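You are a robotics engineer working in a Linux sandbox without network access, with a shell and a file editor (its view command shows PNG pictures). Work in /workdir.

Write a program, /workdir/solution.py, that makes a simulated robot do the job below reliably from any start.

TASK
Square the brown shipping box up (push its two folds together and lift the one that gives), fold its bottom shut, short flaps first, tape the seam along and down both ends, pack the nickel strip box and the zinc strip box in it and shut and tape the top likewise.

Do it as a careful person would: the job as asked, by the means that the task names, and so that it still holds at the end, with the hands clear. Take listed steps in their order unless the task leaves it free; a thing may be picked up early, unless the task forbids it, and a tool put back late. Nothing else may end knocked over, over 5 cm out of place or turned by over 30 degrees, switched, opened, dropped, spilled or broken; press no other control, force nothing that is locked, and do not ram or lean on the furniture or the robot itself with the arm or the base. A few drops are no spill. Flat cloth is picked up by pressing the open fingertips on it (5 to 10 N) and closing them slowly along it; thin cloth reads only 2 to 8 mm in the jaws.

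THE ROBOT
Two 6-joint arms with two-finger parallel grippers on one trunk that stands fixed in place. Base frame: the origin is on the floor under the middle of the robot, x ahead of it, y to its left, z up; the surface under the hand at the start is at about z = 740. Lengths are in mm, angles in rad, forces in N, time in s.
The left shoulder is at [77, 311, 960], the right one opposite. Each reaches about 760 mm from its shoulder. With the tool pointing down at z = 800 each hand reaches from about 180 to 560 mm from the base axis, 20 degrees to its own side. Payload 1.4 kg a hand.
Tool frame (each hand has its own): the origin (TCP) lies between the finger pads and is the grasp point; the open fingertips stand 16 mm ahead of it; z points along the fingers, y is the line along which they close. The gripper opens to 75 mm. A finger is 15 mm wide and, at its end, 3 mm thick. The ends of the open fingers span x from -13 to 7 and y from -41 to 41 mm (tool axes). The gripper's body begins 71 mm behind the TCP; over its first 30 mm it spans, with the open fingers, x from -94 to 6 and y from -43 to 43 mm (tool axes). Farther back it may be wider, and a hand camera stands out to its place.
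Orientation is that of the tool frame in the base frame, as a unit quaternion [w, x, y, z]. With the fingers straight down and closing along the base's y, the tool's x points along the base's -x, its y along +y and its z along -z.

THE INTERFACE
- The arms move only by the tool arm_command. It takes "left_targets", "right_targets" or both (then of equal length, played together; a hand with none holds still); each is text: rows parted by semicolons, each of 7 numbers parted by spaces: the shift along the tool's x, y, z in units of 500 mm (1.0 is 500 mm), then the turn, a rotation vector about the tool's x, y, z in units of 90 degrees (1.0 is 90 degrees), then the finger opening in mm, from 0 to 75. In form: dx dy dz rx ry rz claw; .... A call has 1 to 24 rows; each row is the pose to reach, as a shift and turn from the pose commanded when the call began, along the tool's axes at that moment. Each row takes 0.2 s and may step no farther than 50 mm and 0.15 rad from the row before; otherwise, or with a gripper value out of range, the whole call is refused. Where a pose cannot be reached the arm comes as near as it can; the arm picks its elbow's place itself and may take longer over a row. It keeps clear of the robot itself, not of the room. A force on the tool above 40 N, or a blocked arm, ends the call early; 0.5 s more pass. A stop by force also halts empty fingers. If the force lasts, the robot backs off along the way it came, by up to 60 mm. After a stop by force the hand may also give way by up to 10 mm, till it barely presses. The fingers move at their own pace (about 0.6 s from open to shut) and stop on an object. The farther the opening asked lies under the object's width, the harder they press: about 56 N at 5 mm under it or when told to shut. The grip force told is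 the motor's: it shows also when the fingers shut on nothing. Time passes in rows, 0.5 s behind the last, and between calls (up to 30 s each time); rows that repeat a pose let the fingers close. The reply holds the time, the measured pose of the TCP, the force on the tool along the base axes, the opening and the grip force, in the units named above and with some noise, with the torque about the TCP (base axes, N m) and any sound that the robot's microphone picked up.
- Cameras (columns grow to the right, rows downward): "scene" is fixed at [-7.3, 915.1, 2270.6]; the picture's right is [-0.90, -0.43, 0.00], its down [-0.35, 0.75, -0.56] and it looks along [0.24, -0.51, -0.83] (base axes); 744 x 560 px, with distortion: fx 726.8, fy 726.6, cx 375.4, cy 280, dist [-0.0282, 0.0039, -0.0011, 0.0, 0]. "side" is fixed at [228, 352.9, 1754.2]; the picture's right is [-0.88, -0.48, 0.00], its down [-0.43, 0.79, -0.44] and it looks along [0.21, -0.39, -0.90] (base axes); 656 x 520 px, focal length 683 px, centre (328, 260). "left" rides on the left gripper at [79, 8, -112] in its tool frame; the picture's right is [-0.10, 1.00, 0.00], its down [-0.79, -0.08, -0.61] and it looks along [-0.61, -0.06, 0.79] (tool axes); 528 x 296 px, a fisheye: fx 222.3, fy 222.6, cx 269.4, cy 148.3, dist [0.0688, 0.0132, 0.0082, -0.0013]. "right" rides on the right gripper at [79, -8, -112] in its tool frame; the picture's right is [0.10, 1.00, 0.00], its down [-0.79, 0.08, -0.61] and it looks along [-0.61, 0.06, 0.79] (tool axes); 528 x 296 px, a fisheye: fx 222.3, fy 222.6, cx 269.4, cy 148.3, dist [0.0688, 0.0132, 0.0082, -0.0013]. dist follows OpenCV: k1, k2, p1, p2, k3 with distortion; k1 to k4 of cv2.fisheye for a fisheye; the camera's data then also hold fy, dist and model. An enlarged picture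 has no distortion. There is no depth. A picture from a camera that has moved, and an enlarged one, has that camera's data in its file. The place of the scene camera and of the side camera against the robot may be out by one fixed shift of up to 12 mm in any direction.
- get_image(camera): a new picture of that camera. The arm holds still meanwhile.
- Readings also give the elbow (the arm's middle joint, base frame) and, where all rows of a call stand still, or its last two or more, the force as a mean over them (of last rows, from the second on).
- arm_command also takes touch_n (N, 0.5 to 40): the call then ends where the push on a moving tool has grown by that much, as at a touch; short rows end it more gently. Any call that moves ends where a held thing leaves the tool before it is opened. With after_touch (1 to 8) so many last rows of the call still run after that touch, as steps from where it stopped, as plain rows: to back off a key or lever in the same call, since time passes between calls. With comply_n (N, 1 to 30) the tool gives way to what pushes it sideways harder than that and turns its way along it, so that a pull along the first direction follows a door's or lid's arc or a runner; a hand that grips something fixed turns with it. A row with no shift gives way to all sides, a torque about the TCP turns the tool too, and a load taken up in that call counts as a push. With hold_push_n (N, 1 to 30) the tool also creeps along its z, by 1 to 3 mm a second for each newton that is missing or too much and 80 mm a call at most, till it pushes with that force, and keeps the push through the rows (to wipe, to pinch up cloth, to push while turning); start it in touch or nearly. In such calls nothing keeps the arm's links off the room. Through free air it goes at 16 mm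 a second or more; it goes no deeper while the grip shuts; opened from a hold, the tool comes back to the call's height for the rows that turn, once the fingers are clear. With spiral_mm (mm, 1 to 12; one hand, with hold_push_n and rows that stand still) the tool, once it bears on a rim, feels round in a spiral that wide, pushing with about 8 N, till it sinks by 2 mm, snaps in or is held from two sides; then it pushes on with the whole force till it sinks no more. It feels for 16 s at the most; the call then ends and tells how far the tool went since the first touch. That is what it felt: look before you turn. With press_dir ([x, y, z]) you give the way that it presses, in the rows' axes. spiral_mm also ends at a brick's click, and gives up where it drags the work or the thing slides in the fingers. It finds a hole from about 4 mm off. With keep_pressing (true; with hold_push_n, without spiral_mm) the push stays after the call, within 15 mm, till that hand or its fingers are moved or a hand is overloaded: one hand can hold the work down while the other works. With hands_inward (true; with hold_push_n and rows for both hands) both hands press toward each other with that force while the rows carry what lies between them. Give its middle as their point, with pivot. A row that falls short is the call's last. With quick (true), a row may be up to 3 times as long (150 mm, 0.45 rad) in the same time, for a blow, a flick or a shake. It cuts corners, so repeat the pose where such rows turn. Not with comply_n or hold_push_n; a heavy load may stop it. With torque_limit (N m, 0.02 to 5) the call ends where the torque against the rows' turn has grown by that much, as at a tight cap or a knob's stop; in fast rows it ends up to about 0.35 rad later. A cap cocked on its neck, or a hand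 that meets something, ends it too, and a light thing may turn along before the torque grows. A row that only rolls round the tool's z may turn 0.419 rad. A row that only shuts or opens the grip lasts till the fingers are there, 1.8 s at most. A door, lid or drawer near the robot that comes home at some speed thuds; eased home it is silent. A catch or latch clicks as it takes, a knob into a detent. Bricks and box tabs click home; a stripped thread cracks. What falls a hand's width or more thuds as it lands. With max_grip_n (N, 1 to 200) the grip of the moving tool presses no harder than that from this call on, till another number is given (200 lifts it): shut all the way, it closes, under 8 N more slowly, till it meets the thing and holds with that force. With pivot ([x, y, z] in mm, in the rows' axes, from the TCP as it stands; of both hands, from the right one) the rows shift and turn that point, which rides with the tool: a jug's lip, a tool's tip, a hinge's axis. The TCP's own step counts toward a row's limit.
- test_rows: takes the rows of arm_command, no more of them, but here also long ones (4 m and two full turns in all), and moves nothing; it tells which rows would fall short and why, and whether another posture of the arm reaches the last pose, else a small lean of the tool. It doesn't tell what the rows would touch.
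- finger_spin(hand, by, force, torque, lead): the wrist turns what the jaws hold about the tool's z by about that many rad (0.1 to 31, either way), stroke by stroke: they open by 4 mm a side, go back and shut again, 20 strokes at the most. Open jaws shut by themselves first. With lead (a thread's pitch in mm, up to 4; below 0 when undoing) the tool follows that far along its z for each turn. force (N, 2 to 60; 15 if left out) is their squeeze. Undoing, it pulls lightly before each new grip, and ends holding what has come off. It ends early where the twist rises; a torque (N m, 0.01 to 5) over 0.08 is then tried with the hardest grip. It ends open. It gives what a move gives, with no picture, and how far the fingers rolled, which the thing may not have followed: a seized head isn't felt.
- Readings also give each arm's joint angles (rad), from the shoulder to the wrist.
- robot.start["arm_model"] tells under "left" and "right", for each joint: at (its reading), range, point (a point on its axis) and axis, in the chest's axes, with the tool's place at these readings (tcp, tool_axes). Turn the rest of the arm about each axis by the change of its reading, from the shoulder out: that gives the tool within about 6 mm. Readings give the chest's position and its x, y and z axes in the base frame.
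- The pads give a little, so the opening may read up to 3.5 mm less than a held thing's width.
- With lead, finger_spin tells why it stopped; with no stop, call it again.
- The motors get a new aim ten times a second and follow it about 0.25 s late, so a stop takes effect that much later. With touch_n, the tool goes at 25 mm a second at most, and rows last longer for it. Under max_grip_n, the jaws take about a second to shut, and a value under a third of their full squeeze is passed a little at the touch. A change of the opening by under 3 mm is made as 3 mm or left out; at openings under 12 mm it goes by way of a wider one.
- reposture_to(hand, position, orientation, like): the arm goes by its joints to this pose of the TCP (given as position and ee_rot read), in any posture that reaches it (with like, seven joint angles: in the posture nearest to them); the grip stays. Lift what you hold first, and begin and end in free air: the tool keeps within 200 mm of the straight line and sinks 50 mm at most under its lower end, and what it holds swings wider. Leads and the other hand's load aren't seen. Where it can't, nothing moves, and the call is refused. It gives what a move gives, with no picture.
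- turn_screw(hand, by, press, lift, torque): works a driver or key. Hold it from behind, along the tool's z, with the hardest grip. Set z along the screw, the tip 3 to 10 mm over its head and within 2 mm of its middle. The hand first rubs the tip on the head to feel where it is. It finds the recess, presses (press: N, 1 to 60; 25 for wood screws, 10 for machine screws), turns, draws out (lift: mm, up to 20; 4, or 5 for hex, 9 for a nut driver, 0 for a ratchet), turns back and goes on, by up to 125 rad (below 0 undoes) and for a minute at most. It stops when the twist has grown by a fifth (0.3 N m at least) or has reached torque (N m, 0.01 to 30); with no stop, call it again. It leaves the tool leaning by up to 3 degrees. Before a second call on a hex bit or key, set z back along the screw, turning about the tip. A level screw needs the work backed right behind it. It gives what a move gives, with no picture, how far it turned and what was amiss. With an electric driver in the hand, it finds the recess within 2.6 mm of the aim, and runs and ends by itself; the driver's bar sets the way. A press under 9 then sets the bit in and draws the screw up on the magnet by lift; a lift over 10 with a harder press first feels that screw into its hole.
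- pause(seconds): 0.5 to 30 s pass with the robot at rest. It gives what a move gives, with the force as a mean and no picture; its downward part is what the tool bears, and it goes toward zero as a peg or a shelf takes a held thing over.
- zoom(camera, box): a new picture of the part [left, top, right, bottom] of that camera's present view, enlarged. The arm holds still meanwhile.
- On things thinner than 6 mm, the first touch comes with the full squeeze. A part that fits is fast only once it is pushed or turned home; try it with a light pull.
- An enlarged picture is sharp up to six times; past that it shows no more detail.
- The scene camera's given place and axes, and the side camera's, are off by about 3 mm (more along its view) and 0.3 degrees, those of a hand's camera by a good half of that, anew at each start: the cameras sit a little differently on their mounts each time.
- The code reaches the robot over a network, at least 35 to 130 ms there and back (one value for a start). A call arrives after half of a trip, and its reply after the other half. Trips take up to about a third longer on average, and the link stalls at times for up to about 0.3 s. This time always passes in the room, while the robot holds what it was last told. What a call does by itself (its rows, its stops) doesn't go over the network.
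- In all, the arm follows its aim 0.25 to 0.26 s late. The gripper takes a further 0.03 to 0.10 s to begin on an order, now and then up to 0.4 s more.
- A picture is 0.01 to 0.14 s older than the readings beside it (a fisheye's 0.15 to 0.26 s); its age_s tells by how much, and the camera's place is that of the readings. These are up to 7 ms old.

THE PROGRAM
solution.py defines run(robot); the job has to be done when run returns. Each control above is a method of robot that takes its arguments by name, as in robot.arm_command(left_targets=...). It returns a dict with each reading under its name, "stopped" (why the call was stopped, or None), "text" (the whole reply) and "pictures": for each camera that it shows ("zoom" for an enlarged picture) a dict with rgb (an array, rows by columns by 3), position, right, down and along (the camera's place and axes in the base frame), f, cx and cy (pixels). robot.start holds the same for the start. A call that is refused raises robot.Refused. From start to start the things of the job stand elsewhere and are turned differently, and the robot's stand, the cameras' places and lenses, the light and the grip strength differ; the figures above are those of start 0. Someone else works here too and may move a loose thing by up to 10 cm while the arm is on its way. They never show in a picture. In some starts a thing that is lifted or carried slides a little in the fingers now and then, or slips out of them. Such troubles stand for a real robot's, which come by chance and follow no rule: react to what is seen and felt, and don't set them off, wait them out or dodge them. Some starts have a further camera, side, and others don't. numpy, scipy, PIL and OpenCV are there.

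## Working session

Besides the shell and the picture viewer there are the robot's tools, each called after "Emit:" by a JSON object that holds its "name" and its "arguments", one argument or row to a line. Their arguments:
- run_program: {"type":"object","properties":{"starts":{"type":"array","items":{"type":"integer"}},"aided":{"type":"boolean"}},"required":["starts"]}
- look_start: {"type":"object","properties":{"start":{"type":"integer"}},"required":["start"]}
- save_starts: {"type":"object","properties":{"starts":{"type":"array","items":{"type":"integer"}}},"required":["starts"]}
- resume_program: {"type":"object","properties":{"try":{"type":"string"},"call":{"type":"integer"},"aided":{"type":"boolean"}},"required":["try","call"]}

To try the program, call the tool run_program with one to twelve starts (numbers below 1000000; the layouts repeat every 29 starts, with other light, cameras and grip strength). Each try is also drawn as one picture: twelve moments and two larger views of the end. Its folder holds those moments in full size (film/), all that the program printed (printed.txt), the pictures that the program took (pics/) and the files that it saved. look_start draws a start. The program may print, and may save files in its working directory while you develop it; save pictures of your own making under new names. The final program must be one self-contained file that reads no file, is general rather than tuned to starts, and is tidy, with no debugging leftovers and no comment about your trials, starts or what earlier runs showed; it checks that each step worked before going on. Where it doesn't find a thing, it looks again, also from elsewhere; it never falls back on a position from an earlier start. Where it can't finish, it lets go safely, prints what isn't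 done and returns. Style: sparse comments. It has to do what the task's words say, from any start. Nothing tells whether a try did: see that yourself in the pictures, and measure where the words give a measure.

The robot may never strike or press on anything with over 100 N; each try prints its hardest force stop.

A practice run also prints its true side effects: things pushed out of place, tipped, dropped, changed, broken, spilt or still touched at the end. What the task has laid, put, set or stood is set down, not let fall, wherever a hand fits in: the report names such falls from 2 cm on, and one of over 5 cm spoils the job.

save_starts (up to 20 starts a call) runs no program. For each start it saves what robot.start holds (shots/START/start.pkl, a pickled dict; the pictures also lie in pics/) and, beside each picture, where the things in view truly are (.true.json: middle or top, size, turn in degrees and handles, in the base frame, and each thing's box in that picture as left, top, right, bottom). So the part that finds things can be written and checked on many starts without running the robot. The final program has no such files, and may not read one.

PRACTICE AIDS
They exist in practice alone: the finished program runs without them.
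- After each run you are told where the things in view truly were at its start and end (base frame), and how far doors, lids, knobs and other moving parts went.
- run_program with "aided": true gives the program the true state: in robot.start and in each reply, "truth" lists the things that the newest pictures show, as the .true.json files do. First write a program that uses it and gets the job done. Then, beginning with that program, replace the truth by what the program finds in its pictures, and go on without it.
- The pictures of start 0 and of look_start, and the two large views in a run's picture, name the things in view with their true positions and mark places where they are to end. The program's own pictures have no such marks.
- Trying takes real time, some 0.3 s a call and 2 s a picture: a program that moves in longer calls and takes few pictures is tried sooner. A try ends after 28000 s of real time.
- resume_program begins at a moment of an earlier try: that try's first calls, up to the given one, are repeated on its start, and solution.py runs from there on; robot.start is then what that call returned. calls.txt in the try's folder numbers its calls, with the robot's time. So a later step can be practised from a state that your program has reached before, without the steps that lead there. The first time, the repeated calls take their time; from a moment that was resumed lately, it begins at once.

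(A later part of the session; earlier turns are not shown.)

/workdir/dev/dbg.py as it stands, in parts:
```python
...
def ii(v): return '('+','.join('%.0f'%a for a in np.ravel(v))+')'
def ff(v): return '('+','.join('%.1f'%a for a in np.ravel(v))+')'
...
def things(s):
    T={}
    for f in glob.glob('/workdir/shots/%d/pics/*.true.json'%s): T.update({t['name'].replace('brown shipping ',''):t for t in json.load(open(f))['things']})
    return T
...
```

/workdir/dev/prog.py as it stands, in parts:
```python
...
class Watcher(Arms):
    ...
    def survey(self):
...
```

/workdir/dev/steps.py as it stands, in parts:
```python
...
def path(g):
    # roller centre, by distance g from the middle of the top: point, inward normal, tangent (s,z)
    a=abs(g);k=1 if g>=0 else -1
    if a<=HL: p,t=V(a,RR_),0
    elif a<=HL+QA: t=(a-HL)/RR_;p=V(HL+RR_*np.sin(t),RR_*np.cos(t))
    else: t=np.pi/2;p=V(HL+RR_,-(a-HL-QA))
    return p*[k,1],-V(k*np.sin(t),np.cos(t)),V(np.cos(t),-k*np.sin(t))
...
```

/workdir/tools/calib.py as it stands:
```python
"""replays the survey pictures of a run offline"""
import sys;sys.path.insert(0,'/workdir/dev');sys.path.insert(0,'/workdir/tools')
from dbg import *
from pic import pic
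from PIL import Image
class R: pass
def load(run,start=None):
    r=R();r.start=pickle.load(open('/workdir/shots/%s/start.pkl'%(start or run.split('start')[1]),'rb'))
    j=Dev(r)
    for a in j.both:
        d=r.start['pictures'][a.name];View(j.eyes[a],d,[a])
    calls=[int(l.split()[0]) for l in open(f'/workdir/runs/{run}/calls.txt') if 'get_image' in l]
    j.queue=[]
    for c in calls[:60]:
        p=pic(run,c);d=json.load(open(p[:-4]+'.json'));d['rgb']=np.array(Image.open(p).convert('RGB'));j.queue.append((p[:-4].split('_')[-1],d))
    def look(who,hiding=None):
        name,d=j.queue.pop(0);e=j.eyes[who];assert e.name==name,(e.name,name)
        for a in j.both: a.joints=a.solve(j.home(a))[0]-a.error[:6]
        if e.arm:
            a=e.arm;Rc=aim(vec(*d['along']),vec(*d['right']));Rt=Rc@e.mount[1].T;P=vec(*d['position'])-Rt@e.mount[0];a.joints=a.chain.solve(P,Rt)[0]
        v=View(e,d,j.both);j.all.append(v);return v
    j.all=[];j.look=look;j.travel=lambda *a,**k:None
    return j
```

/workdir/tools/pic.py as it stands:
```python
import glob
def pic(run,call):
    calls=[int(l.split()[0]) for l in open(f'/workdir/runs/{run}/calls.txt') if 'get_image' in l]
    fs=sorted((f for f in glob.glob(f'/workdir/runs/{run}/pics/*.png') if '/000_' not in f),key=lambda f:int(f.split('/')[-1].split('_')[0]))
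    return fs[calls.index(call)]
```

```bash
cd /workdir && cat > /tmp/t2.py <<'EOF'
import sys;sys.path.insert(0,'/workdir/tools')
from calib import *
import calib
runs=sys.argv[2:];gain={'0':None,'1':(-0.2,0.14),'2':(0.16,-0.14),'3':(-0.12,-0.12),'4':(0.12,0.12)}[sys.argv[1]]
for run in runs:
    j=load(run);L=[];j.log=lambda *a:L.append(' '.join(map(fmt,a)))
    if gain:
        for name,d in j.queue[:18]:
            if name in('right','scene'): d['rgb']=np.clip(d['rgb']*np.exp([gain[0],0,gain[1]]),0,255).astype(np.uint8)
    try:
        j.survey();T=things(int(run.split('start')[1]))
        err=lambda n,k:ff(j.places[n][:2]-T[k]['centre'][:2]) if k in T else '-'
        print(run,sys.argv[1],L[0],'box',err('box','box'),'ni',err('nickel','nickel strip box'),'zn',err('zinc','zinc strip box'),'gun',err('gun','red tape gun'),ii(j.bounds),ii(j.leaflet),[ff(e.cast*10) for e in j.eyes.values()])
    except Trouble as e: print(run,sys.argv[1],'FAIL',L,e)
EOF
export DRY=1 OMP_NUM_THREADS=1 OPENBLAS_NUM_THREADS=1
(python3 /tmp/t2.py 0 122_start336 121_start29{0,1,3,5,7,9} 121_start302 > /tmp/o1.txt 2>&1 &  python3 /tmp/t2.py 0 121_start3{05,08,11,16,18} 122_start3{25,33} > /tmp/o2.txt 2>&1; wait); cat /tmp/o1.txt /tmp/o2.txt
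(for g in 1 2; do python3 /tmp/t2.py $g 121_start29{0,3} 121_start311; done > /tmp/o1.txt 2>&1 & for g in 3 4; do python3 /tmp/t2.py $g 121_start29{0,3} 121_start311; done > /tmp/o2.txt 2>&1; wait); cat /tmp/o1.txt /tmp/o2.txt; grep -h calibration runs/122_start*/log.txt
```

```text
122_start336 0 calibration (361.6,-88.6,32.3) 0.99 2.09 box (1.6,-1.6) ni (3.4,-2.1) zn (2.2,-1.5) gun (0.5,-2.0) (225,-550,880,290) (625,-115,8) ['(-1.8,0.9)', '(-0.2,0.1)', '(0.0,-0.1)']
121_start290 0 calibration (483.6,-97.6,-8.1) 1.00 3.0 box (4.6,-4.6) ni (5.0,-4.7) zn (3.2,-3.2) gun - (275,-595,895,240) (695,-110,-8) ['(-0.1,0.1)', '(-0.2,0.0)', '(-0.2,0.1)']
121_start291 0 calibration (295.5,-13.2,23.2) 0.98 2.72 box (2.5,-5.2) ni (1.1,-4.9) zn (-1.4,-3.9) gun (1.7,-3.3) (135,-550,785,290) (560,-85,0) ['(-0.7,0.1)', '(0.0,-0.7)', '(0.5,0.0)']
121_start293 0 calibration (381.7,-133.9,87.0) 1.00 1.78 box (2.7,-1.9) ni (3.4,-1.1) zn (3.1,-1.4) gun (1.9,-3.1) (230,-655,885,195) (640,-85,0) ['(-0.2,-0.0)', '(-0.3,-0.1)', '(-0.2,0.3)']
121_start295 0 calibration (415.2,-162.7,15.9) 1.00 1.97 box (3.2,-0.7) ni (5.4,-0.7) zn (2.8,-1.3) gun (1.1,0.1) (225,-710,895,155) (585,-170,4) ['(-1.1,0.9)', '(-0.6,0.6)', '(-0.7,0.8)']
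121_start297 0 calibration (412.3,-129.6,17.0) 1.00 2.33 box (2.3,-1.6) ni (3.7,0.2) zn (0.9,0.2) gun (3.5,-1.8) (275,-600,895,245) (680,-50,-8) ['(-0.6,0.4)', '(-0.7,0.7)', '(-0.5,0.5)']
121_start299 0 calibration (446.7,-101.0,-5.1) 0.90 2.54 box (4.7,-3.0) ni (4.1,-3.2) zn (4.2,-3.0) gun (4.3,0.3) (230,-555,890,290) (615,-45,2) ['(-0.3,-0.5)', '(0.0,-0.7)', '(0.3,-0.9)']
121_start302 0 calibration (352.2,-6.7,-0.2) 1.00 2.16 box (2.2,-1.7) ni (2.6,-0.1) zn (2.3,3.1) gun (0.2,-0.3) (180,-500,835,335) (620,-35,0) ['(0.4,-0.3)', '(0.2,-0.2)', '(-0.2,0.0)']
121_start305 0 calibration (405.0,-125.4,-14.2) 0.99 2.57 box (2.0,-2.4) ni (1.6,-0.4) zn (1.4,1.2) gun (2.5,-1.4) (230,-650,855,200) (590,-135,-14) ['(-0.4,0.4)', '(0.3,-0.4)', '(-0.3,0.4)']
121_start308 0 calibration (368.2,-42.3,16.1) 1.00 1.83 box (5.2,-1.3) ni (4.0,-1.1) zn (3.0,1.2) gun (3.5,0.1) (180,-550,840,300) (585,-50,-2) ['(-0.1,-0.3)', '(-0.5,0.2)', '(-0.3,-0.2)']
121_start311 0 calibration (370.3,16.8,-3.2) 1.00 1.99 box (2.3,0.8) ni (2.2,2.8) zn (1.6,3.1) gun (2.4,3.0) (230,-545,880,300) (660,-125,2) ['(0.3,-0.5)', '(0.0,-0.4)', '(0.6,-0.8)']
121_start316 0 calibration (350.4,-108.8,-0.1) 0.99 2.49 box (0.4,-3.8) ni (-0.0,-3.1) zn (-0.0,1.4) gun (1.1,-3.0) (180,-595,830,250) (620,-140,0) ['(0.6,-1.0)', '(-0.0,-0.7)', '(0.1,-0.5)']
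121_start318 0 calibration (372.7,-150.0,58.5) 0.94 1.20 box (-0.3,-2.0) ni (1.1,-1.3) zn (-2.7,-1.4) gun (0.8,-0.1) (225,-655,875,195) (650,-220,-2) ['(0.2,-0.4)', '(-0.5,0.1)', '(0.0,-0.2)']
122_start325 0 calibration (522.1,-46.3,-26.7) 0.97 2.25 box (3.1,-2.3) ni (2.4,-1.2) zn (0.5,-0.9) gun (3.0,-1.3) (275,-500,895,340) (695,-55,-6) ['(-0.1,-0.7)', '(-0.2,-0.7)', '(0.3,-0.8)']
122_start333 0 calibration (405.6,-152.7,8.4) 0.98 2.51 box (1.6,0.3) ni (1.1,0.4) zn (-0.2,1.8) gun (1.1,-0.5) (225,-600,895,250) (620,-105,12) ['(-0.2,-0.0)', '(0.0,-0.4)', '(-0.2,-0.1)']
Traceback (most recent call last):
  File "/tmp/t2.py", line 11, in <module>
    j.survey();T=things(int(run.split('start')[1]))
    ~~~~~~~~^^
  File "/workdir/dev/prog.py", line 830, in survey
    views = self.calibrate()
  File "/workdir/dev/prog.py", line 813, in calibrate
    views.append(self.look("scene"))
                 ~~~~~~~~~^^^^^^^^^
  File "/workdir/tools/calib.py", line 17, in look
    name,d=j.queue.pop(0);e=j.eyes[who];assert e.name==name,(e.name,name)
                                               ^^^^^^^^^^^^
AssertionError: ('scene', 'right')
121_start290 2 calibration (483.7,-97.5,-8.1) 1.00 3.00 box (4.7,-4.5) ni (5.0,-4.6) zn (3.2,-3.4) gun - (275,-595,895,240) (695,-110,-8) ['(-0.1,0.1)', '(1.4,-1.4)', '(1.3,-1.2)']
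121_start293 2 FAIL ['calibration (513.8,-135.6,-92.1) 0.92 1.81'] the views of the flat box do not agree
121_start311 2 calibration (370.3,16.8,-3.2) 1.00 2.01 box (2.3,0.8) ni (2.1,2.7) zn (1.6,3.0) gun (2.4,3.0) (230,-545,880,300) (665,-125,2) ['(0.3,-0.5)', '(1.5,-1.8)', '(2.1,-2.2)']
121_start290 3 calibration (483.7,-97.6,-8.1) 1.00 3.0 box (4.7,-4.6) ni (5.0,-4.7) zn (3.2,-3.3) gun - (275,-595,895,240) (695,-110,-8) ['(-0.1,0.1)', '(-1.4,-1.2)', '(-1.4,-1.1)']
121_start293 3 calibration (381.7,-133.9,87.0) 1.00 1.79 box (2.7,-1.9) ni (3.4,-1.2) zn (3.1,-1.5) gun (1.9,-3.1) (230,-655,885,195) (640,-85,0) ['(-0.2,-0.0)', '(-1.5,-1.3)', '(-1.4,-0.9)']
121_start311 3 calibration (370.3,16.8,-3.2) 1.00 2.00 box (2.3,0.8) ni (2.2,2.7) zn (1.6,3.1) gun (2.4,3.0) (230,-545,880,300) (660,-125,2) ['(0.3,-0.5)', '(-1.2,-1.6)', '(-0.6,-2.0)']
121_start290 4 calibration (483.6,-97.6,-8.1) 1.00 3.0 box (4.6,-4.6) ni (5.0,-4.7) zn (3.2,-3.4) gun - (275,-595,895,240) (695,-110,-8) ['(-0.1,0.1)', '(1.0,1.1)', '(0.9,1.2)']
121_start293 4 calibration (381.7,-133.9,87.0) 1.00 1.79 box (2.7,-1.9) ni (3.4,-1.2) zn (3.1,-1.5) gun (1.9,-3.2) (225,-655,885,195) (640,-85,0) ['(-0.2,-0.0)', '(0.8,0.9)', '(0.9,1.4)']
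121_start311 4 calibration (370.3,16.7,-3.2) 1.00 1.98 box (2.3,0.7) ni (2.1,2.7) zn (1.6,2.9) gun (2.4,3.0) (230,-545,880,300) (660,-125,2) ['(0.3,-0.5)', '(1.1,0.7)', '(1.7,0.3)']
42 calibration (413.7,-129.9,17.0) 1.00 2.51
42 calibration (368.6,-41.5,16.1) 1.00 1.74
42 calibration (349.5,-106.8,-0.2) 0.99 2.26
42 calibration (521.3,-46.0,-26.7) 0.96 2.22
42 calibration (405.8,-153.4,8.4) 0.98 2.52
42 calibration (360.9,-87.2,32.2) 0.47 1.44
82 calibration (360.8,-86.8,32.2) 0.46 1.41
122 calibration (361.0,-87.2,32.1) 0.47 1.41
```

```bash
cd /workdir && mkdir -p old/c20b && cp src/*.py old/c20b/ && python3 tools/final.py && cp solution.py old/final_123.py && diff old/final_122.py solution.py; grep -n "trouble\b" solution.py
```

```text
2009 lines, longest 144
792a793,801
>     def balance(self, views, x):
>         """Learns each camera's colour cast from the flat carton."""
>         inside = corners(box_shape("side", x) * vec(1, 0.6, 0.6, 0.6)[:, None])
>         for eye in self.eyes.values():
>             pixels = {view: view.project(inside)[None] for view in views if view.eye is eye}
>             samples = np.vstack([sample(view.chroma, at)[sample(view.depth("card"), at) > -0.25] for view, at in pixels.items()])
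>             if len(samples) > 20:
>                 eye.cast = np.median(samples, axis=0) - CARD_CHROMA
> 
805a815
>         self.balance(views, x)
809d818
<         inside = corners(fit.blocks * vec(1, 0.8, 0.8, 0.8)[:, None])
811,817c820,823
<             eye.error, samples = error, []
<             for view in (view for view in views if view.eye is eye):
<                 view.settle(error)
<                 pixels = view.project(inside)[None]
<                 samples.append(sample(view.chroma, pixels)[sample(view.depth("card"), pixels) > 0])
<             if sum(map(len, samples)) > 20:
<                 eye.cast = np.median(np.vstack(samples), axis=0) - CARD_CHROMA
---
>             eye.error = error
>         for view in views:
>             view.settle(view.eye.error)
>         self.balance(views, fit.x)
1985:            except Trouble as trouble:
1987:                print("Beginning anew: %s." % trouble)
2006:    except (Trouble, robot.Refused) as trouble:
2007:        print("Not done: %s (%s)." % (", ".join(job.unfinished()), trouble))
```

Emit:
{"name": "run_program", "arguments": {
  "starts": [400,401,402,403,404,405,406,407,408,409,410,411]
}}

```text
start 400: the program ran to its end; ended at 1542 s after 818 calls; force stops 0; side effects: none; picture: runs/125_start400/film.png
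truly, at the start (base frame, mm): brown shipping box middle [277.0, -104.0, 742.0], turned -80.0 degrees; nickel strip box middle [292.0, 145.0, 758.0], turned -126.0 degrees; brown shipping box inside top [238.0, -111.0, 813.0], turned -80.0 degrees; zinc strip box middle [420.0, 80.0, 758.0], turned -166.0 degrees; brown shipping box left wall middle [272.0, -74.0, 748.0], turned to 2.0 degrees (shut 90.0, open 0.0); brown shipping box left top flap middle [348.0, -60.0, 748.0], turned to 0.0 degrees (shut 90.0, open 0.0); brown shipping box front top flap middle [357.0, -89.0, 742.0], turned to 0.0 degrees (shut 90.0, open 0.0); brown shipping box back wall middle [302.0, -242.0, 751.0], turned to 178.0 degrees (shut 90.0, open 0.0); brown shipping box back top flap middle [382.0, -227.0, 751.0], turned to 0.0 degrees (shut 90.0, open 0.0); brown shipping box left bottom flap middle [196.0, -88.0, 748.0], turned to 0.0 degrees (shut 90.0, open 0.0); brown shipping box front bottom flap middle [197.0, -118.0, 742.0], turned to 0.0 degrees (shut 90.0, open 0.0); brown shipping box back bottom flap middle [222.0, -256.0, 751.0], turned to 0.0 degrees (shut 90.0, open 0.0); box leaflet middle [716.0, -7.0, 873.0], turned -91.0 degrees; red tape gun middle [515.0, -459.0, 769.0], turned 13.0 degrees
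truly, at the end (base frame, mm): brown shipping box middle [444.0, -172.0, 787.0], turned -173.0 degrees; nickel strip box middle [415.0, -109.0, 764.0], turned 97.0 degrees; brown shipping box inside top [435.0, -100.0, 748.0], turned -173.0 degrees; zinc strip box middle [472.0, -94.0, 765.0], turned -85.0 degrees; brown shipping box right top flap middle [369.0, -108.0, 829.0], turned to 90.0 degrees (shut 90.0, open 0.0); brown shipping box front top flap middle [440.0, -136.0, 833.0], turned to 90.2 degrees (shut 90.0, open 0.0); brown shipping box right wall middle [334.0, -113.0, 787.0], turned to 89.8 degrees (shut 90.0, open 0.0); brown shipping box back top flap middle [431.0, -64.0, 833.0], turned to 90.3 degrees (shut 90.0, open 0.0); brown shipping box front bottom flap middle [440.0, -136.0, 742.0], turned to 90.0 degrees (shut 90.0, open 0.0); brown shipping box left top flap middle [501.0, -92.0, 829.0], turned to 90.0 degrees (shut 90.0, open 0.0); red tape gun middle [533.0, -462.0, 769.0], turned 14.0 degrees; brown shipping box back wall middle [426.0, -29.0, 787.0], turned to 90.2 degrees (shut 90.0, open 0.0); brown shipping box back bottom flap middle [431.0, -64.0, 742.0], turned to 90.0 degrees (shut 90.0, open 0.0); brown shipping box left wall middle [536.0, -87.0, 787.0], turned to 89.8 degrees (shut 90.0, open 0.0); brown shipping box left bottom flap middle [501.0, -92.0, 745.0], turned to 89.7 degrees (shut 90.0, open 0.0)
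truly, parts that move: brown shipping box left wall turns from 90 (shut) to 0 (open) degrees: 2 at the start, 2 to 135 on the way, 89.8 at the end; brown shipping box left top flap turns from 90 (shut) to 0 (open) degrees: 0 at the start, 0 to 129.3 on the way, 90 at the end; brown shipping box front top flap turns from 90 (shut) to 0 (open) degrees: 0 at the start, -9.6 to 90.3 on the way, 90.2 at the end; brown shipping box back wall turns from 90 (shut) to 0 (open) degrees: 178 at the start, 45 to 178 on the way, 90.2 at the end; brown shipping box back top flap turns from 90 (shut) to 0 (open) degrees: 0 at the start, -2.8 to 90.3 on the way, 90.3 at the end; brown shipping box left bottom flap turns from 90 (shut) to 0 (open) degrees: 0 at the start, 0 to 142.4 on the way, 89.7 at the end; brown shipping box front bottom flap turns from 90 (shut) to 0 (open) degrees: 0 at the start, -0.7 to 90.3 on the way, 90 at the end; brown shipping box back bottom flap turns from 90 (shut) to 0 (open) degrees: 0 at the start, -1.9 to 90.3 on the way, 90 at the end
Beginning anew: the box has slid aside.
The box is packed and taped.

start 401: the program ran to its end; ended at 1687 s after 982 calls; force stops 0; side effects: none; picture: runs/125_start401/film.png
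truly, at the start (base frame, mm): brown shipping box middle [450.0, -155.0, 742.0], turned -90.0 degrees; nickel strip box middle [372.0, 90.0, 758.0], turned -105.0 degrees; brown shipping box inside top [410.0, -155.0, 813.0], turned -90.0 degrees; zinc strip box middle [591.0, 84.0, 758.0], turned -124.0 degrees; brown shipping box left bottom flap middle [373.0, -125.0, 748.0], turned to 0.0 degrees (shut 90.0, open 0.0); brown shipping box front bottom flap middle [369.0, -155.0, 742.0], turned to 0.0 degrees (shut 90.0, open 0.0); brown shipping box left wall middle [450.0, -125.0, 748.0], turned to 2.0 degrees (shut 90.0, open 0.0); brown shipping box back bottom flap middle [369.0, -295.0, 751.0], turned to 0.0 degrees (shut 90.0, open 0.0); brown shipping box back wall middle [450.0, -295.0, 751.0], turned to 178.0 degrees (shut 90.0, open 0.0); brown shipping box right bottom flap middle [373.0, -325.0, 744.0], turned to -0.0 degrees (shut 90.0, open 0.0); brown shipping box left top flap middle [527.0, -125.0, 748.0], turned to 0.0 degrees (shut 90.0, open 0.0); brown shipping box front top flap middle [531.0, -155.0, 742.0], turned to 0.0 degrees (shut 90.0, open 0.0); brown shipping box right wall middle [450.0, -325.0, 744.0], turned to 2.0 degrees (shut 90.0, open 0.0); brown shipping box back top flap middle [531.0, -295.0, 751.0], turned to 0.0 degrees (shut 90.0, open 0.0); brown shipping box right top flap middle [527.0, -325.0, 744.0], turned to -0.0 degrees (shut 90.0, open 0.0); red tape gun middle [489.0, -538.0, 769.0], turned 5.0 degrees
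truly, at the end (base frame, mm): brown shipping box middle [461.0, -108.0, 787.0], turned -2.0 degrees; nickel strip box middle [480.0, -164.0, 764.0], turned 88.0 degrees; zinc strip box middle [419.0, -171.0, 765.0], turned -93.0 degrees; brown shipping box left top flap middle [392.0, -178.0, 829.0], turned to 90.0 degrees (shut 90.0, open 0.0); brown shipping box back top flap middle [457.0, -216.0, 833.0], turned to 90.0 degrees (shut 90.0, open 0.0); brown shipping box left wall middle [356.0, -177.0, 787.0], turned to 89.8 degrees (shut 90.0, open 0.0); brown shipping box back wall middle [456.0, -252.0, 787.0], turned to 90.2 degrees (shut 90.0, open 0.0); brown shipping box front top flap middle [459.0, -144.0, 833.0], turned to 90.3 degrees (shut 90.0, open 0.0); brown shipping box left bottom flap middle [392.0, -178.0, 745.0], turned to 89.7 degrees (shut 90.0, open 0.0); brown shipping box right top flap middle [524.0, -182.0, 829.0], turned to 90.0 degrees (shut 90.0, open 0.0); brown shipping box back bottom flap middle [457.0, -216.0, 742.0], turned to 90.0 degrees (shut 90.0, open 0.0); brown shipping box front bottom flap middle [459.0, -144.0, 742.0], turned to 90.0 degrees (shut 90.0, open 0.0); brown shipping box right wall middle [560.0, -184.0, 787.0], turned to 89.8 degrees (shut 90.0, open 0.0); red tape gun middle [518.0, -546.0, 769.0], turned 3.0 degrees
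truly, parts that move: brown shipping box left bottom flap turns from 90 (shut) to 0 (open) degrees: 0 at the start, 0 to 142.2 on the way, 89.7 at the end; brown shipping box front bottom flap turns from 90 (shut) to 0 (open) degrees: 0 at the start, -0.7 to 90.3 on the way, 90 at the end; brown shipping box left wall turns from 90 (shut) to 0 (open) degrees: 2 at the start, 2 to 135 on the way, 89.8 at the end; brown shipping box back bottom flap turns from 90 (shut) to 0 (open) degrees: 0 at the start, -2.5 to 90.4 on the way, 90 at the end; brown shipping box back wall turns from 90 (shut) to 0 (open) degrees: 178 at the start, 45 to 178 on the way, 90.2 at the end; brown shipping box right bottom flap turns from 90 (shut) to 0 (open) degrees: -0 at the start, -0 to 143.6 on the way, 89.7 at the end; brown shipping box left top flap turns from 90 (shut) to 0 (open) degrees: 0 at the start, 0 to 129.4 on the way, 90 at the end; brown shipping box front top flap turns from 90 (shut) to 0 (open) degrees: 0 at the start, -2.8 to 90.3 on the way, 90.3 at the end
The box is packed and taped.

start 402: the program ran to its end; ended at 1497 s after 804 calls; force stops 0; side effects: none; picture: runs/125_start402/film.png
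truly, at the start (base frame, mm): brown shipping box middle [431.0, -79.0, 742.0], turned -81.0 degrees; nickel strip box middle [421.0, 101.0, 758.0], turned -37.0 degrees; brown shipping box inside top [391.0, -85.0, 813.0], turned -81.0 degrees; zinc strip box middle [554.0, 59.0, 758.0], turned -63.0 degrees; brown shipping box back bottom flap middle [371.0, -230.0, 751.0], turned to 0.0 degrees (shut 90.0, open 0.0); brown shipping box front bottom flap middle [350.0, -92.0, 742.0], turned to 0.0 degrees (shut 90.0, open 0.0); brown shipping box back wall middle [452.0, -218.0, 751.0], turned to 178.0 degrees (shut 90.0, open 0.0); brown shipping box left bottom flap middle [349.0, -61.0, 748.0], turned to 0.0 degrees (shut 90.0, open 0.0); brown shipping box left wall middle [426.0, -50.0, 748.0], turned to 2.0 degrees (shut 90.0, open 0.0); brown shipping box back top flap middle [532.0, -205.0, 751.0], turned to 0.0 degrees (shut 90.0, open 0.0); brown shipping box front top flap middle [511.0, -67.0, 742.0], turned to 0.0 degrees (shut 90.0, open 0.0); brown shipping box left top flap middle [503.0, -38.0, 748.0], turned to 0.0 degrees (shut 90.0, open 0.0); box leaflet middle [759.0, -158.0, 873.0], turned -95.0 degrees; red tape gun middle [548.0, -507.0, 769.0], turned 7.0 degrees
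truly, at the end (base frame, mm): brown shipping box middle [445.0, -73.0, 787.0], turned 0.0 degrees; nickel strip box middle [463.0, -135.0, 764.0], turned -90.0 degrees; zinc strip box middle [408.0, -144.0, 765.0], turned -91.0 degrees; brown shipping box left top flap middle [379.0, -144.0, 829.0], turned to 90.0 degrees (shut 90.0, open 0.0); brown shipping box back top flap middle [445.0, -181.0, 833.0], turned to 90.1 degrees (shut 90.0, open 0.0); brown shipping box left wall middle [343.0, -144.0, 787.0], turned to 89.8 degrees (shut 90.0, open 0.0); brown shipping box back wall middle [444.0, -217.0, 787.0], turned to 90.2 degrees (shut 90.0, open 0.0); brown shipping box front top flap middle [445.0, -109.0, 833.0], turned to 90.3 degrees (shut 90.0, open 0.0); brown shipping box left bottom flap middle [379.0, -145.0, 745.0], turned to 89.7 degrees (shut 90.0, open 0.0); brown shipping box right top flap middle [511.0, -145.0, 829.0], turned to 90.0 degrees (shut 90.0, open 0.0); brown shipping box back bottom flap middle [445.0, -181.0, 742.0], turned to 90.0 degrees (shut 90.0, open 0.0); brown shipping box front bottom flap middle [445.0, -109.0, 742.0], turned to 90.0 degrees (shut 90.0, open 0.0); brown shipping box right wall middle [547.0, -145.0, 787.0], turned to 89.9 degrees (shut 90.0, open 0.0); red tape gun middle [549.0, -510.0, 769.0], turned 7.0 degrees
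truly, parts that move: brown shipping box back bottom flap turns from 90 (shut) to 0 (open) degrees: 0 at the start, -2 to 90.4 on the way, 90 at the end; brown shipping box front bottom flap turns from 90 (shut) to 0 (open) degrees: 0 at the start, -1.6 to 90.3 on the way, 90 at the end; brown shipping box back wall turns from 90 (shut) to 0 (open) degrees: 178 at the start, 45 to 178 on the way, 90.2 at the end; brown shipping box left bottom flap turns from 90 (shut) to 0 (open) degrees: 0 at the start, 0 to 142.6 on the way, 89.7 at the end; brown shipping box left wall turns from 90 (shut) to 0 (open) degrees: 2 at the start, 2 to 135 on the way, 89.8 at the end; brown shipping box back top flap turns from 90 (shut) to 0 (open) degrees: 0 at the start, -1.8 to 90.3 on the way, 90.1 at the end; brown shipping box front top flap turns from 90 (shut) to 0 (open) degrees: 0 at the start, -1.1 to 90.3 on the way, 90.3 at the end; brown shipping box left top flap turns from 90 (shut) to 0 (open) degrees: 0 at the start, 0 to 129.4 on the way, 90 at the end
The box is packed and taped.

start 403: the program ran to its end; ended at 1519 s after 816 calls; force stops 0; side effects: none; picture: runs/125_start403/film.png
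truly, at the start (base frame, mm): brown shipping box middle [350.0, -105.0, 742.0], turned -90.0 degrees; nickel strip box middle [361.0, 136.0, 758.0], turned 115.0 degrees; brown shipping box inside top [310.0, -105.0, 813.0], turned -90.0 degrees; zinc strip box middle [473.0, 180.0, 758.0], turned 133.0 degrees; brown shipping box left wall middle [350.0, -75.0, 748.0], turned to 2.0 degrees (shut 90.0, open 0.0); brown shipping box left bottom flap middle [273.0, -75.0, 748.0], turned to 0.0 degrees (shut 90.0, open 0.0); brown shipping box front bottom flap middle [269.0, -105.0, 742.0], turned to 0.0 degrees (shut 90.0, open 0.0); brown shipping box left top flap middle [427.0, -75.0, 748.0], turned to 0.0 degrees (shut 90.0, open 0.0); brown shipping box back wall middle [350.0, -245.0, 751.0], turned to 178.0 degrees (shut 90.0, open 0.0); brown shipping box back bottom flap middle [269.0, -245.0, 751.0], turned to 0.0 degrees (shut 90.0, open 0.0); brown shipping box front top flap middle [431.0, -105.0, 742.0], turned to 0.0 degrees (shut 90.0, open 0.0); brown shipping box right wall middle [350.0, -275.0, 744.0], turned to 2.0 degrees (shut 90.0, open 0.0); brown shipping box right bottom flap middle [273.0, -275.0, 744.0], turned to -0.0 degrees (shut 90.0, open 0.0); brown shipping box back top flap middle [431.0, -245.0, 751.0], turned to 0.0 degrees (shut 90.0, open 0.0); brown shipping box right top flap middle [427.0, -275.0, 744.0], turned to -0.0 degrees (shut 90.0, open 0.0); box leaflet middle [714.0, -135.0, 873.0], turned -90.0 degrees
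truly, at the end (base frame, mm): brown shipping box middle [442.0, -174.0, 787.0], turned -173.0 degrees; nickel strip box middle [400.0, -114.0, 765.0], turned -83.0 degrees; brown shipping box inside top [434.0, -103.0, 748.0], turned -173.0 degrees; zinc strip box middle [467.0, -101.0, 765.0], turned -84.0 degrees; brown shipping box right top flap middle [368.0, -111.0, 829.0], turned to 90.0 degrees (shut 90.0, open 0.0); brown shipping box front top flap middle [438.0, -139.0, 833.0], turned to 90.2 degrees (shut 90.0, open 0.0); red tape gun middle [391.0, -485.0, 769.0], turned 5.0 degrees; brown shipping box right wall middle [332.0, -115.0, 787.0], turned to 89.8 degrees (shut 90.0, open 0.0); brown shipping box back top flap middle [429.0, -67.0, 833.0], turned to 90.3 degrees (shut 90.0, open 0.0); brown shipping box front bottom flap middle [438.0, -139.0, 742.0], turned to 90.0 degrees (shut 90.0, open 0.0); brown shipping box left top flap middle [499.0, -95.0, 829.0], turned to 90.0 degrees (shut 90.0, open 0.0); brown shipping box back wall middle [425.0, -32.0, 787.0], turned to 90.2 degrees (shut 90.0, open 0.0); brown shipping box back bottom flap middle [429.0, -67.0, 742.0], turned to 90.0 degrees (shut 90.0, open 0.0); brown shipping box left wall middle [535.0, -91.0, 787.0], turned to 89.8 degrees (shut 90.0, open 0.0); brown shipping box left bottom flap middle [499.0, -95.0, 745.0], turned to 89.7 degrees (shut 90.0, open 0.0)
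truly, parts that move: brown shipping box left wall turns from 90 (shut) to 0 (open) degrees: 2 at the start, 2 to 135 on the way, 89.8 at the end; brown shipping box left bottom flap turns from 90 (shut) to 0 (open) degrees: 0 at the start, 0 to 141.9 on the way, 89.7 at the end; brown shipping box front bottom flap turns from 90 (shut) to 0 (open) degrees: 0 at the start, -0.8 to 90.3 on the way, 90 at the end; brown shipping box left top flap turns from 90 (shut) to 0 (open) degrees: 0 at the start, 0 to 129.3 on the way, 90 at the end; brown shipping box back wall turns from 90 (shut) to 0 (open) degrees: 178 at the start, 45 to 178 on the way, 90.2 at the end; brown shipping box back bottom flap turns from 90 (shut) to 0 (open) degrees: 0 at the start, -2.1 to 90.4 on the way, 90 at the end; brown shipping box front top flap turns from 90 (shut) to 0 (open) degrees: 0 at the start, -1.8 to 90.3 on the way, 90.2 at the end; brown shipping box right wall turns from 90 (shut) to 0 (open) degrees: 2 at the start, 2 to 135 on the way, 89.8 at the end
The box is packed and taped.

start 404: the program ran to its end; ended at 1447 s after 777 calls; force stops 0; side effects: none; picture: runs/125_start404/film.png
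truly, at the start (base frame, mm): brown shipping box middle [354.0, -149.0, 742.0], turned -67.0 degrees; nickel strip box middle [527.0, 87.0, 758.0], turned -67.0 degrees; brown shipping box inside top [318.0, -164.0, 813.0], turned -67.0 degrees; zinc strip box middle [340.0, 127.0, 758.0], turned 61.0 degrees; brown shipping box left wall middle [342.0, -121.0, 748.0], turned to 2.0 degrees (shut 90.0, open 0.0); brown shipping box left bottom flap middle [271.0, -151.0, 748.0], turned to 0.0 degrees (shut 90.0, open 0.0); brown shipping box front bottom flap middle [279.0, -180.0, 742.0], turned to 0.0 degrees (shut 90.0, open 0.0); brown shipping box back wall middle [409.0, -278.0, 751.0], turned to 178.0 degrees (shut 90.0, open 0.0); brown shipping box back bottom flap middle [334.0, -309.0, 751.0], turned to 0.0 degrees (shut 90.0, open 0.0); brown shipping box left top flap middle [414.0, -91.0, 748.0], turned to 0.0 degrees (shut 90.0, open 0.0); brown shipping box front top flap middle [429.0, -117.0, 742.0], turned to 0.0 degrees (shut 90.0, open 0.0); brown shipping box back top flap middle [483.0, -246.0, 751.0], turned to 0.0 degrees (shut 90.0, open 0.0); red tape gun middle [476.0, -471.0, 769.0], turned 2.0 degrees; box leaflet middle [701.0, -61.0, 873.0], turned -89.0 degrees
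truly, at the end (base frame, mm): brown shipping box middle [439.0, -169.0, 787.0], turned -173.0 degrees; nickel strip box middle [412.0, -106.0, 764.0], turned 97.0 degrees; brown shipping box inside top [430.0, -98.0, 748.0], turned -173.0 degrees; zinc strip box middle [469.0, -96.0, 765.0], turned -82.0 degrees; brown shipping box right top flap middle [364.0, -105.0, 829.0], turned to 90.0 degrees (shut 90.0, open 0.0); brown shipping box front top flap middle [434.0, -134.0, 833.0], turned to 90.2 degrees (shut 90.0, open 0.0); brown shipping box right wall middle [329.0, -110.0, 787.0], turned to 89.8 degrees (shut 90.0, open 0.0); red tape gun middle [475.0, -470.0, 769.0], turned 1.0 degrees; brown shipping box back top flap middle [426.0, -62.0, 833.0], turned to 90.3 degrees (shut 90.0, open 0.0); brown shipping box front bottom flap middle [434.0, -134.0, 742.0], turned to 90.0 degrees (shut 90.0, open 0.0); brown shipping box left top flap middle [496.0, -90.0, 829.0], turned to 90.0 degrees (shut 90.0, open 0.0); brown shipping box back wall middle [421.0, -26.0, 787.0], turned to 90.2 degrees (shut 90.0, open 0.0); brown shipping box back bottom flap middle [426.0, -62.0, 742.0], turned to 90.0 degrees (shut 90.0, open 0.0); brown shipping box left wall middle [531.0, -85.0, 787.0], turned to 89.8 degrees (shut 90.0, open 0.0); brown shipping box left bottom flap middle [496.0, -90.0, 745.0], turned to 89.7 degrees (shut 90.0, open 0.0)
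truly, parts that move: brown shipping box left wall turns from 90 (shut) to 0 (open) degrees: 2 at the start, 2 to 135 on the way, 89.8 at the end; brown shipping box left bottom flap turns from 90 (shut) to 0 (open) degrees: 0 at the start, 0 to 141.8 on the way, 89.7 at the end; brown shipping box front bottom flap turns from 90 (shut) to 0 (open) degrees: 0 at the start, -0.3 to 90.3 on the way, 90 at the end; brown shipping box back wall turns from 90 (shut) to 0 (open) degrees: 178 at the start, 45 to 178 on the way, 90.2 at the end; brown shipping box back bottom flap turns from 90 (shut) to 0 (open) degrees: 0 at the start, -2 to 90.4 on the way, 90 at the end; brown shipping box left top flap turns from 90 (shut) to 0 (open) degrees: 0 at the start, 0 to 129.3 on the way, 90 at the end; brown shipping box front top flap turns from 90 (shut) to 0 (open) degrees: 0 at the start, -1.2 to 90.3 on the way, 90.2 at the end; brown shipping box back top flap turns from 90 (shut) to 0 (open) degrees: 0 at the start, -1.9 to 90.3 on the way, 90.3 at the end
The box is packed and taped.

start 405: the program ran to its end; ended at 1929 s after 1067 calls; force stops 0; side effects: none; picture: runs/125_start405/film.png
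truly, at the start (base frame, mm): brown shipping box middle [373.0, -148.0, 742.0], turned -31.0 degrees; nickel strip box middle [282.0, 12.0, 758.0], turned 85.0 degrees; brown shipping box inside top [352.0, -182.0, 813.0], turned -31.0 degrees; zinc strip box middle [525.0, 29.0, 758.0], turned -172.0 degrees; brown shipping box left bottom flap middle [307.0, -199.0, 748.0], turned to 0.0 degrees (shut 90.0, open 0.0); brown shipping box front bottom flap middle [330.0, -218.0, 742.0], turned to 0.0 degrees (shut 90.0, open 0.0); brown shipping box left wall middle [347.0, -133.0, 748.0], turned to 2.0 degrees (shut 90.0, open 0.0); brown shipping box back bottom flap middle [450.0, -290.0, 751.0], turned to 0.0 degrees (shut 90.0, open 0.0); brown shipping box right bottom flap middle [478.0, -303.0, 744.0], turned to -0.0 degrees (shut 90.0, open 0.0); brown shipping box back wall middle [492.0, -221.0, 751.0], turned to 178.0 degrees (shut 90.0, open 0.0); brown shipping box left top flap middle [387.0, -66.0, 748.0], turned to 0.0 degrees (shut 90.0, open 0.0); brown shipping box front top flap middle [415.0, -79.0, 742.0], turned to 0.0 degrees (shut 90.0, open 0.0); red tape gun middle [451.0, -449.0, 769.0], turned 9.0 degrees; brown shipping box back top flap middle [534.0, -151.0, 751.0], turned to 0.0 degrees (shut 90.0, open 0.0)
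truly, at the end (base frame, mm): brown shipping box middle [463.0, -111.0, 787.0], turned -2.0 degrees; nickel strip box middle [476.0, -176.0, 764.0], turned 88.0 degrees; brown shipping box inside top [460.0, -182.0, 748.0], turned -2.0 degrees; zinc strip box middle [419.0, -174.0, 765.0], turned 87.0 degrees; brown shipping box left top flap middle [394.0, -180.0, 829.0], turned to 90.0 degrees (shut 90.0, open 0.0); brown shipping box back top flap middle [459.0, -218.0, 833.0], turned to 90.0 degrees (shut 90.0, open 0.0); brown shipping box left wall middle [359.0, -179.0, 787.0], turned to 89.8 degrees (shut 90.0, open 0.0); brown shipping box back wall middle [458.0, -254.0, 787.0], turned to 90.2 degrees (shut 90.0, open 0.0); brown shipping box front top flap middle [461.0, -146.0, 833.0], turned to 90.3 degrees (shut 90.0, open 0.0); brown shipping box left bottom flap middle [394.0, -180.0, 745.0], turned to 89.7 degrees (shut 90.0, open 0.0); red tape gun middle [453.0, -447.0, 769.0], turned 9.0 degrees; brown shipping box right top flap middle [527.0, -184.0, 829.0], turned to 90.0 degrees (shut 90.0, open 0.0); brown shipping box back bottom flap middle [459.0, -218.0, 742.0], turned to 90.0 degrees (shut 90.0, open 0.0); brown shipping box front bottom flap middle [461.0, -146.0, 742.0], turned to 90.0 degrees (shut 90.0, open 0.0); brown shipping box right wall middle [562.0, -186.0, 787.0], turned to 89.8 degrees (shut 90.0, open 0.0)
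truly, parts that move: brown shipping box left bottom flap turns from 90 (shut) to 0 (open) degrees: 0 at the start, 0 to 142.5 on the way, 89.7 at the end; brown shipping box front bottom flap turns from 90 (shut) to 0 (open) degrees: 0 at the start, -0.4 to 90.3 on the way, 90 at the end; brown shipping box left wall turns from 90 (shut) to 0 (open) degrees: 2 at the start, 2 to 135 on the way, 89.8 at the end; brown shipping box back bottom flap turns from 90 (shut) to 0 (open) degrees: 0 at the start, -2.3 to 90.4 on the way, 90 at the end; brown shipping box right bottom flap turns from 90 (shut) to 0 (open) degrees: -0 at the start, -0 to 143.1 on the way, 89.7 at the end; brown shipping box back wall turns from 90 (shut) to 0 (open) degrees: 178 at the start, 45 to 178 on the way, 90.2 at the end; brown shipping box left top flap turns from 90 (shut) to 0 (open) degrees: 0 at the start, -1.5 to 129.3 on the way, 90 at the end; brown shipping box front top flap turns from 90 (shut) to 0 (open) degrees: 0 at the start, -1 to 90.3 on the way, 90.3 at the end
The box is packed and taped.

start 406: the program ran to its end; ended at 1346 s after 744 calls; force stops 0; side effects: none; picture: runs/125_start406/film.png
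truly, at the start (base frame, mm): brown shipping box middle [479.0, -93.0, 742.0], turned -98.0 degrees; nickel strip box middle [347.0, 118.0, 758.0], turned 106.0 degrees; brown shipping box inside top [440.0, -88.0, 813.0], turned -98.0 degrees; zinc strip box middle [541.0, 119.0, 758.0], turned 28.0 degrees; brown shipping box back bottom flap middle [380.0, -221.0, 751.0], turned to 0.0 degrees (shut 90.0, open 0.0); brown shipping box front bottom flap middle [399.0, -82.0, 742.0], turned to 0.0 degrees (shut 90.0, open 0.0); brown shipping box left bottom flap middle [407.0, -53.0, 748.0], turned to 0.0 degrees (shut 90.0, open 0.0); brown shipping box back wall middle [461.0, -232.0, 751.0], turned to 178.0 degrees (shut 90.0, open 0.0); brown shipping box left wall middle [483.0, -63.0, 748.0], turned to 2.0 degrees (shut 90.0, open 0.0); brown shipping box back top flap middle [542.0, -242.0, 751.0], turned to 0.0 degrees (shut 90.0, open 0.0); brown shipping box front top flap middle [560.0, -104.0, 742.0], turned to 0.0 degrees (shut 90.0, open 0.0); brown shipping box left top flap middle [560.0, -73.0, 748.0], turned to 0.0 degrees (shut 90.0, open 0.0)
truly, at the end (base frame, mm): brown shipping box middle [444.0, -71.0, 787.0], turned 2.0 degrees; nickel strip box middle [478.0, -137.0, 765.0], turned 90.0 degrees; brown shipping box inside top [446.0, -143.0, 748.0], turned 2.0 degrees; zinc strip box middle [409.0, -142.0, 765.0], turned -89.0 degrees; brown shipping box left top flap middle [380.0, -145.0, 829.0], turned to 90.0 degrees (shut 90.0, open 0.0); brown shipping box back top flap middle [447.0, -179.0, 833.0], turned to 90.1 degrees (shut 90.0, open 0.0); brown shipping box left wall middle [344.0, -146.0, 787.0], turned to 89.9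 degrees (shut 90.0, open 0.0); brown shipping box back wall middle [448.0, -215.0, 787.0], turned to 90.1 degrees (shut 90.0, open 0.0); brown shipping box front top flap middle [445.0, -107.0, 833.0], turned to 90.3 degrees (shut 90.0, open 0.0); brown shipping box left bottom flap middle [380.0, -145.0, 745.0], turned to 89.7 degrees (shut 90.0, open 0.0); brown shipping box right top flap middle [512.0, -141.0, 829.0], turned to 90.0 degrees (shut 90.0, open 0.0); brown shipping box back bottom flap middle [447.0, -179.0, 742.0], turned to 90.0 degrees (shut 90.0, open 0.0); brown shipping box front bottom flap middle [445.0, -107.0, 742.0], turned to 90.0 degrees (shut 90.0, open 0.0); brown shipping box right wall middle [548.0, -140.0, 787.0], turned to 89.9 degrees (shut 90.0, open 0.0); red tape gun middle [586.0, -478.0, 769.0], turned 9.0 degrees
truly, parts that move: brown shipping box back bottom flap turns from 90 (shut) to 0 (open) degrees: 0 at the start, -3 to 90.3 on the way, 90 at the end; brown shipping box front bottom flap turns from 90 (shut) to 0 (open) degrees: 0 at the start, -0.6 to 90.3 on the way, 90 at the end; brown shipping box left bottom flap turns from 90 (shut) to 0 (open) degrees: 0 at the start, 0 to 141.8 on the way, 89.7 at the end; brown shipping box back wall turns from 90 (shut) to 0 (open) degrees: 178 at the start, 45 to 178 on the way, 90.1 at the end; brown shipping box left wall turns from 90 (shut) to 0 (open) degrees: 2 at the start, 2 to 135 on the way, 89.9 at the end; brown shipping box back top flap turns from 90 (shut) to 0 (open) degrees: 0 at the start, -2 to 90.3 on the way, 90.1 at the end; brown shipping box front top flap turns from 90 (shut) to 0 (open) degrees: 0 at the start, -1.6 to 90.3 on the way, 90.3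 at the end; brown shipping box left top flap turns from 90 (shut) to 0 (open) degrees: 0 at the start, 0 to 129.4 on the way, 90 at the end
The box is packed and taped.

start 407: the program ran to its end; ended at 1796 s after 1010 calls; force stops 0; side effects: none; picture: runs/125_start407/film.png
truly, at the start (base frame, mm): brown shipping box middle [293.0, -8.0, 742.0], turned -67.0 degrees; nickel strip box middle [236.0, 174.0, 758.0], turned -59.0 degrees; brown shipping box inside top [257.0, -24.0, 813.0], turned -67.0 degrees; zinc strip box middle [372.0, 180.0, 758.0], turned -52.0 degrees; brown shipping box front bottom flap middle [219.0, -40.0, 742.0], turned to 0.0 degrees (shut 90.0, open 0.0); brown shipping box left bottom flap middle [210.0, -11.0, 748.0], turned to 0.0 degrees (shut 90.0, open 0.0); brown shipping box left wall middle [282.0, 19.0, 748.0], turned to 2.0 degrees (shut 90.0, open 0.0); brown shipping box back bottom flap middle [274.0, -169.0, 751.0], turned to 0.0 degrees (shut 90.0, open 0.0); brown shipping box back wall middle [349.0, -137.0, 751.0], turned to 178.0 degrees (shut 90.0, open 0.0); brown shipping box left top flap middle [353.0, 50.0, 748.0], turned to 0.0 degrees (shut 90.0, open 0.0); brown shipping box front top flap middle [368.0, 24.0, 742.0], turned to 0.0 degrees (shut 90.0, open 0.0); brown shipping box right bottom flap middle [289.0, -195.0, 744.0], turned to -0.0 degrees (shut 90.0, open 0.0); brown shipping box right wall middle [361.0, -165.0, 744.0], turned to 2.0 degrees (shut 90.0, open 0.0); brown shipping box back top flap middle [423.0, -105.0, 751.0], turned to 0.0 degrees (shut 90.0, open 0.0); brown shipping box right top flap middle [432.0, -134.0, 744.0], turned to -0.0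 degrees (shut 90.0, open 0.0); red tape gun middle [375.0, -344.0, 769.0], turned 6.0 degrees
truly, at the end (base frame, mm): brown shipping box middle [421.0, -91.0, 787.0], turned -161.0 degrees; nickel strip box middle [368.0, -43.0, 765.0], turned 108.0 degrees; brown shipping box inside top [398.0, -23.0, 748.0], turned -161.0 degrees; zinc strip box middle [430.0, -10.0, 765.0], turned 106.0 degrees; red tape gun middle [377.0, -343.0, 769.0], turned 6.0 degrees; brown shipping box right top flap middle [335.0, -44.0, 829.0], turned to 90.0 degrees (shut 90.0, open 0.0); brown shipping box front top flap middle [409.0, -57.0, 833.0], turned to 90.2 degrees (shut 90.0, open 0.0); brown shipping box right wall middle [301.0, -55.0, 787.0], turned to 89.9 degrees (shut 90.0, open 0.0); brown shipping box back wall middle [374.0, 45.0, 787.0], turned to 90.1 degrees (shut 90.0, open 0.0); brown shipping box back top flap middle [386.0, 11.0, 833.0], turned to 90.3 degrees (shut 90.0, open 0.0); brown shipping box front bottom flap middle [409.0, -57.0, 742.0], turned to 90.0 degrees (shut 90.0, open 0.0); brown shipping box left top flap middle [460.0, -2.0, 829.0], turned to 90.0 degrees (shut 90.0, open 0.0); brown shipping box back bottom flap middle [386.0, 11.0, 742.0], turned to 90.0 degrees (shut 90.0, open 0.0); brown shipping box left wall middle [494.0, 10.0, 787.0], turned to 89.9 degrees (shut 90.0, open 0.0)
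truly, parts that move: brown shipping box front bottom flap turns from 90 (shut) to 0 (open) degrees: 0 at the start, -0.5 to 90.3 on the way, 90 at the end; brown shipping box left bottom flap turns from 90 (shut) to 0 (open) degrees: 0 at the start, 0 to 142 on the way, 89.7 at the end; brown shipping box left wall turns from 90 (shut) to 0 (open) degrees: 2 at the start, 2 to 135 on the way, 89.9 at the end; brown shipping box back bottom flap turns from 90 (shut) to 0 (open) degrees: 0 at the start, -3.7 to 90.3 on the way, 90 at the end; brown shipping box back wall turns from 90 (shut) to 0 (open) degrees: 178 at the start, 45 to 178 on the way, 90.1 at the end; brown shipping box left top flap turns from 90 (shut) to 0 (open) degrees: 0 at the start, 0 to 129.3 on the way, 90 at the end; brown shipping box front top flap turns from 90 (shut) to 0 (open) degrees: 0 at the start, -3 to 90.3 on the way, 90.2 at the end; brown shipping box right bottom flap turns from 90 (shut) to 0 (open) degrees: -0 at the start, -0 to 143.5 on the way, 89.7 at the end
The box is packed and taped.

start 408: the program ran to its end; ended at 1950 s after 1042 calls; force stops 0; side effects: none; picture: runs/125_start408/film.png
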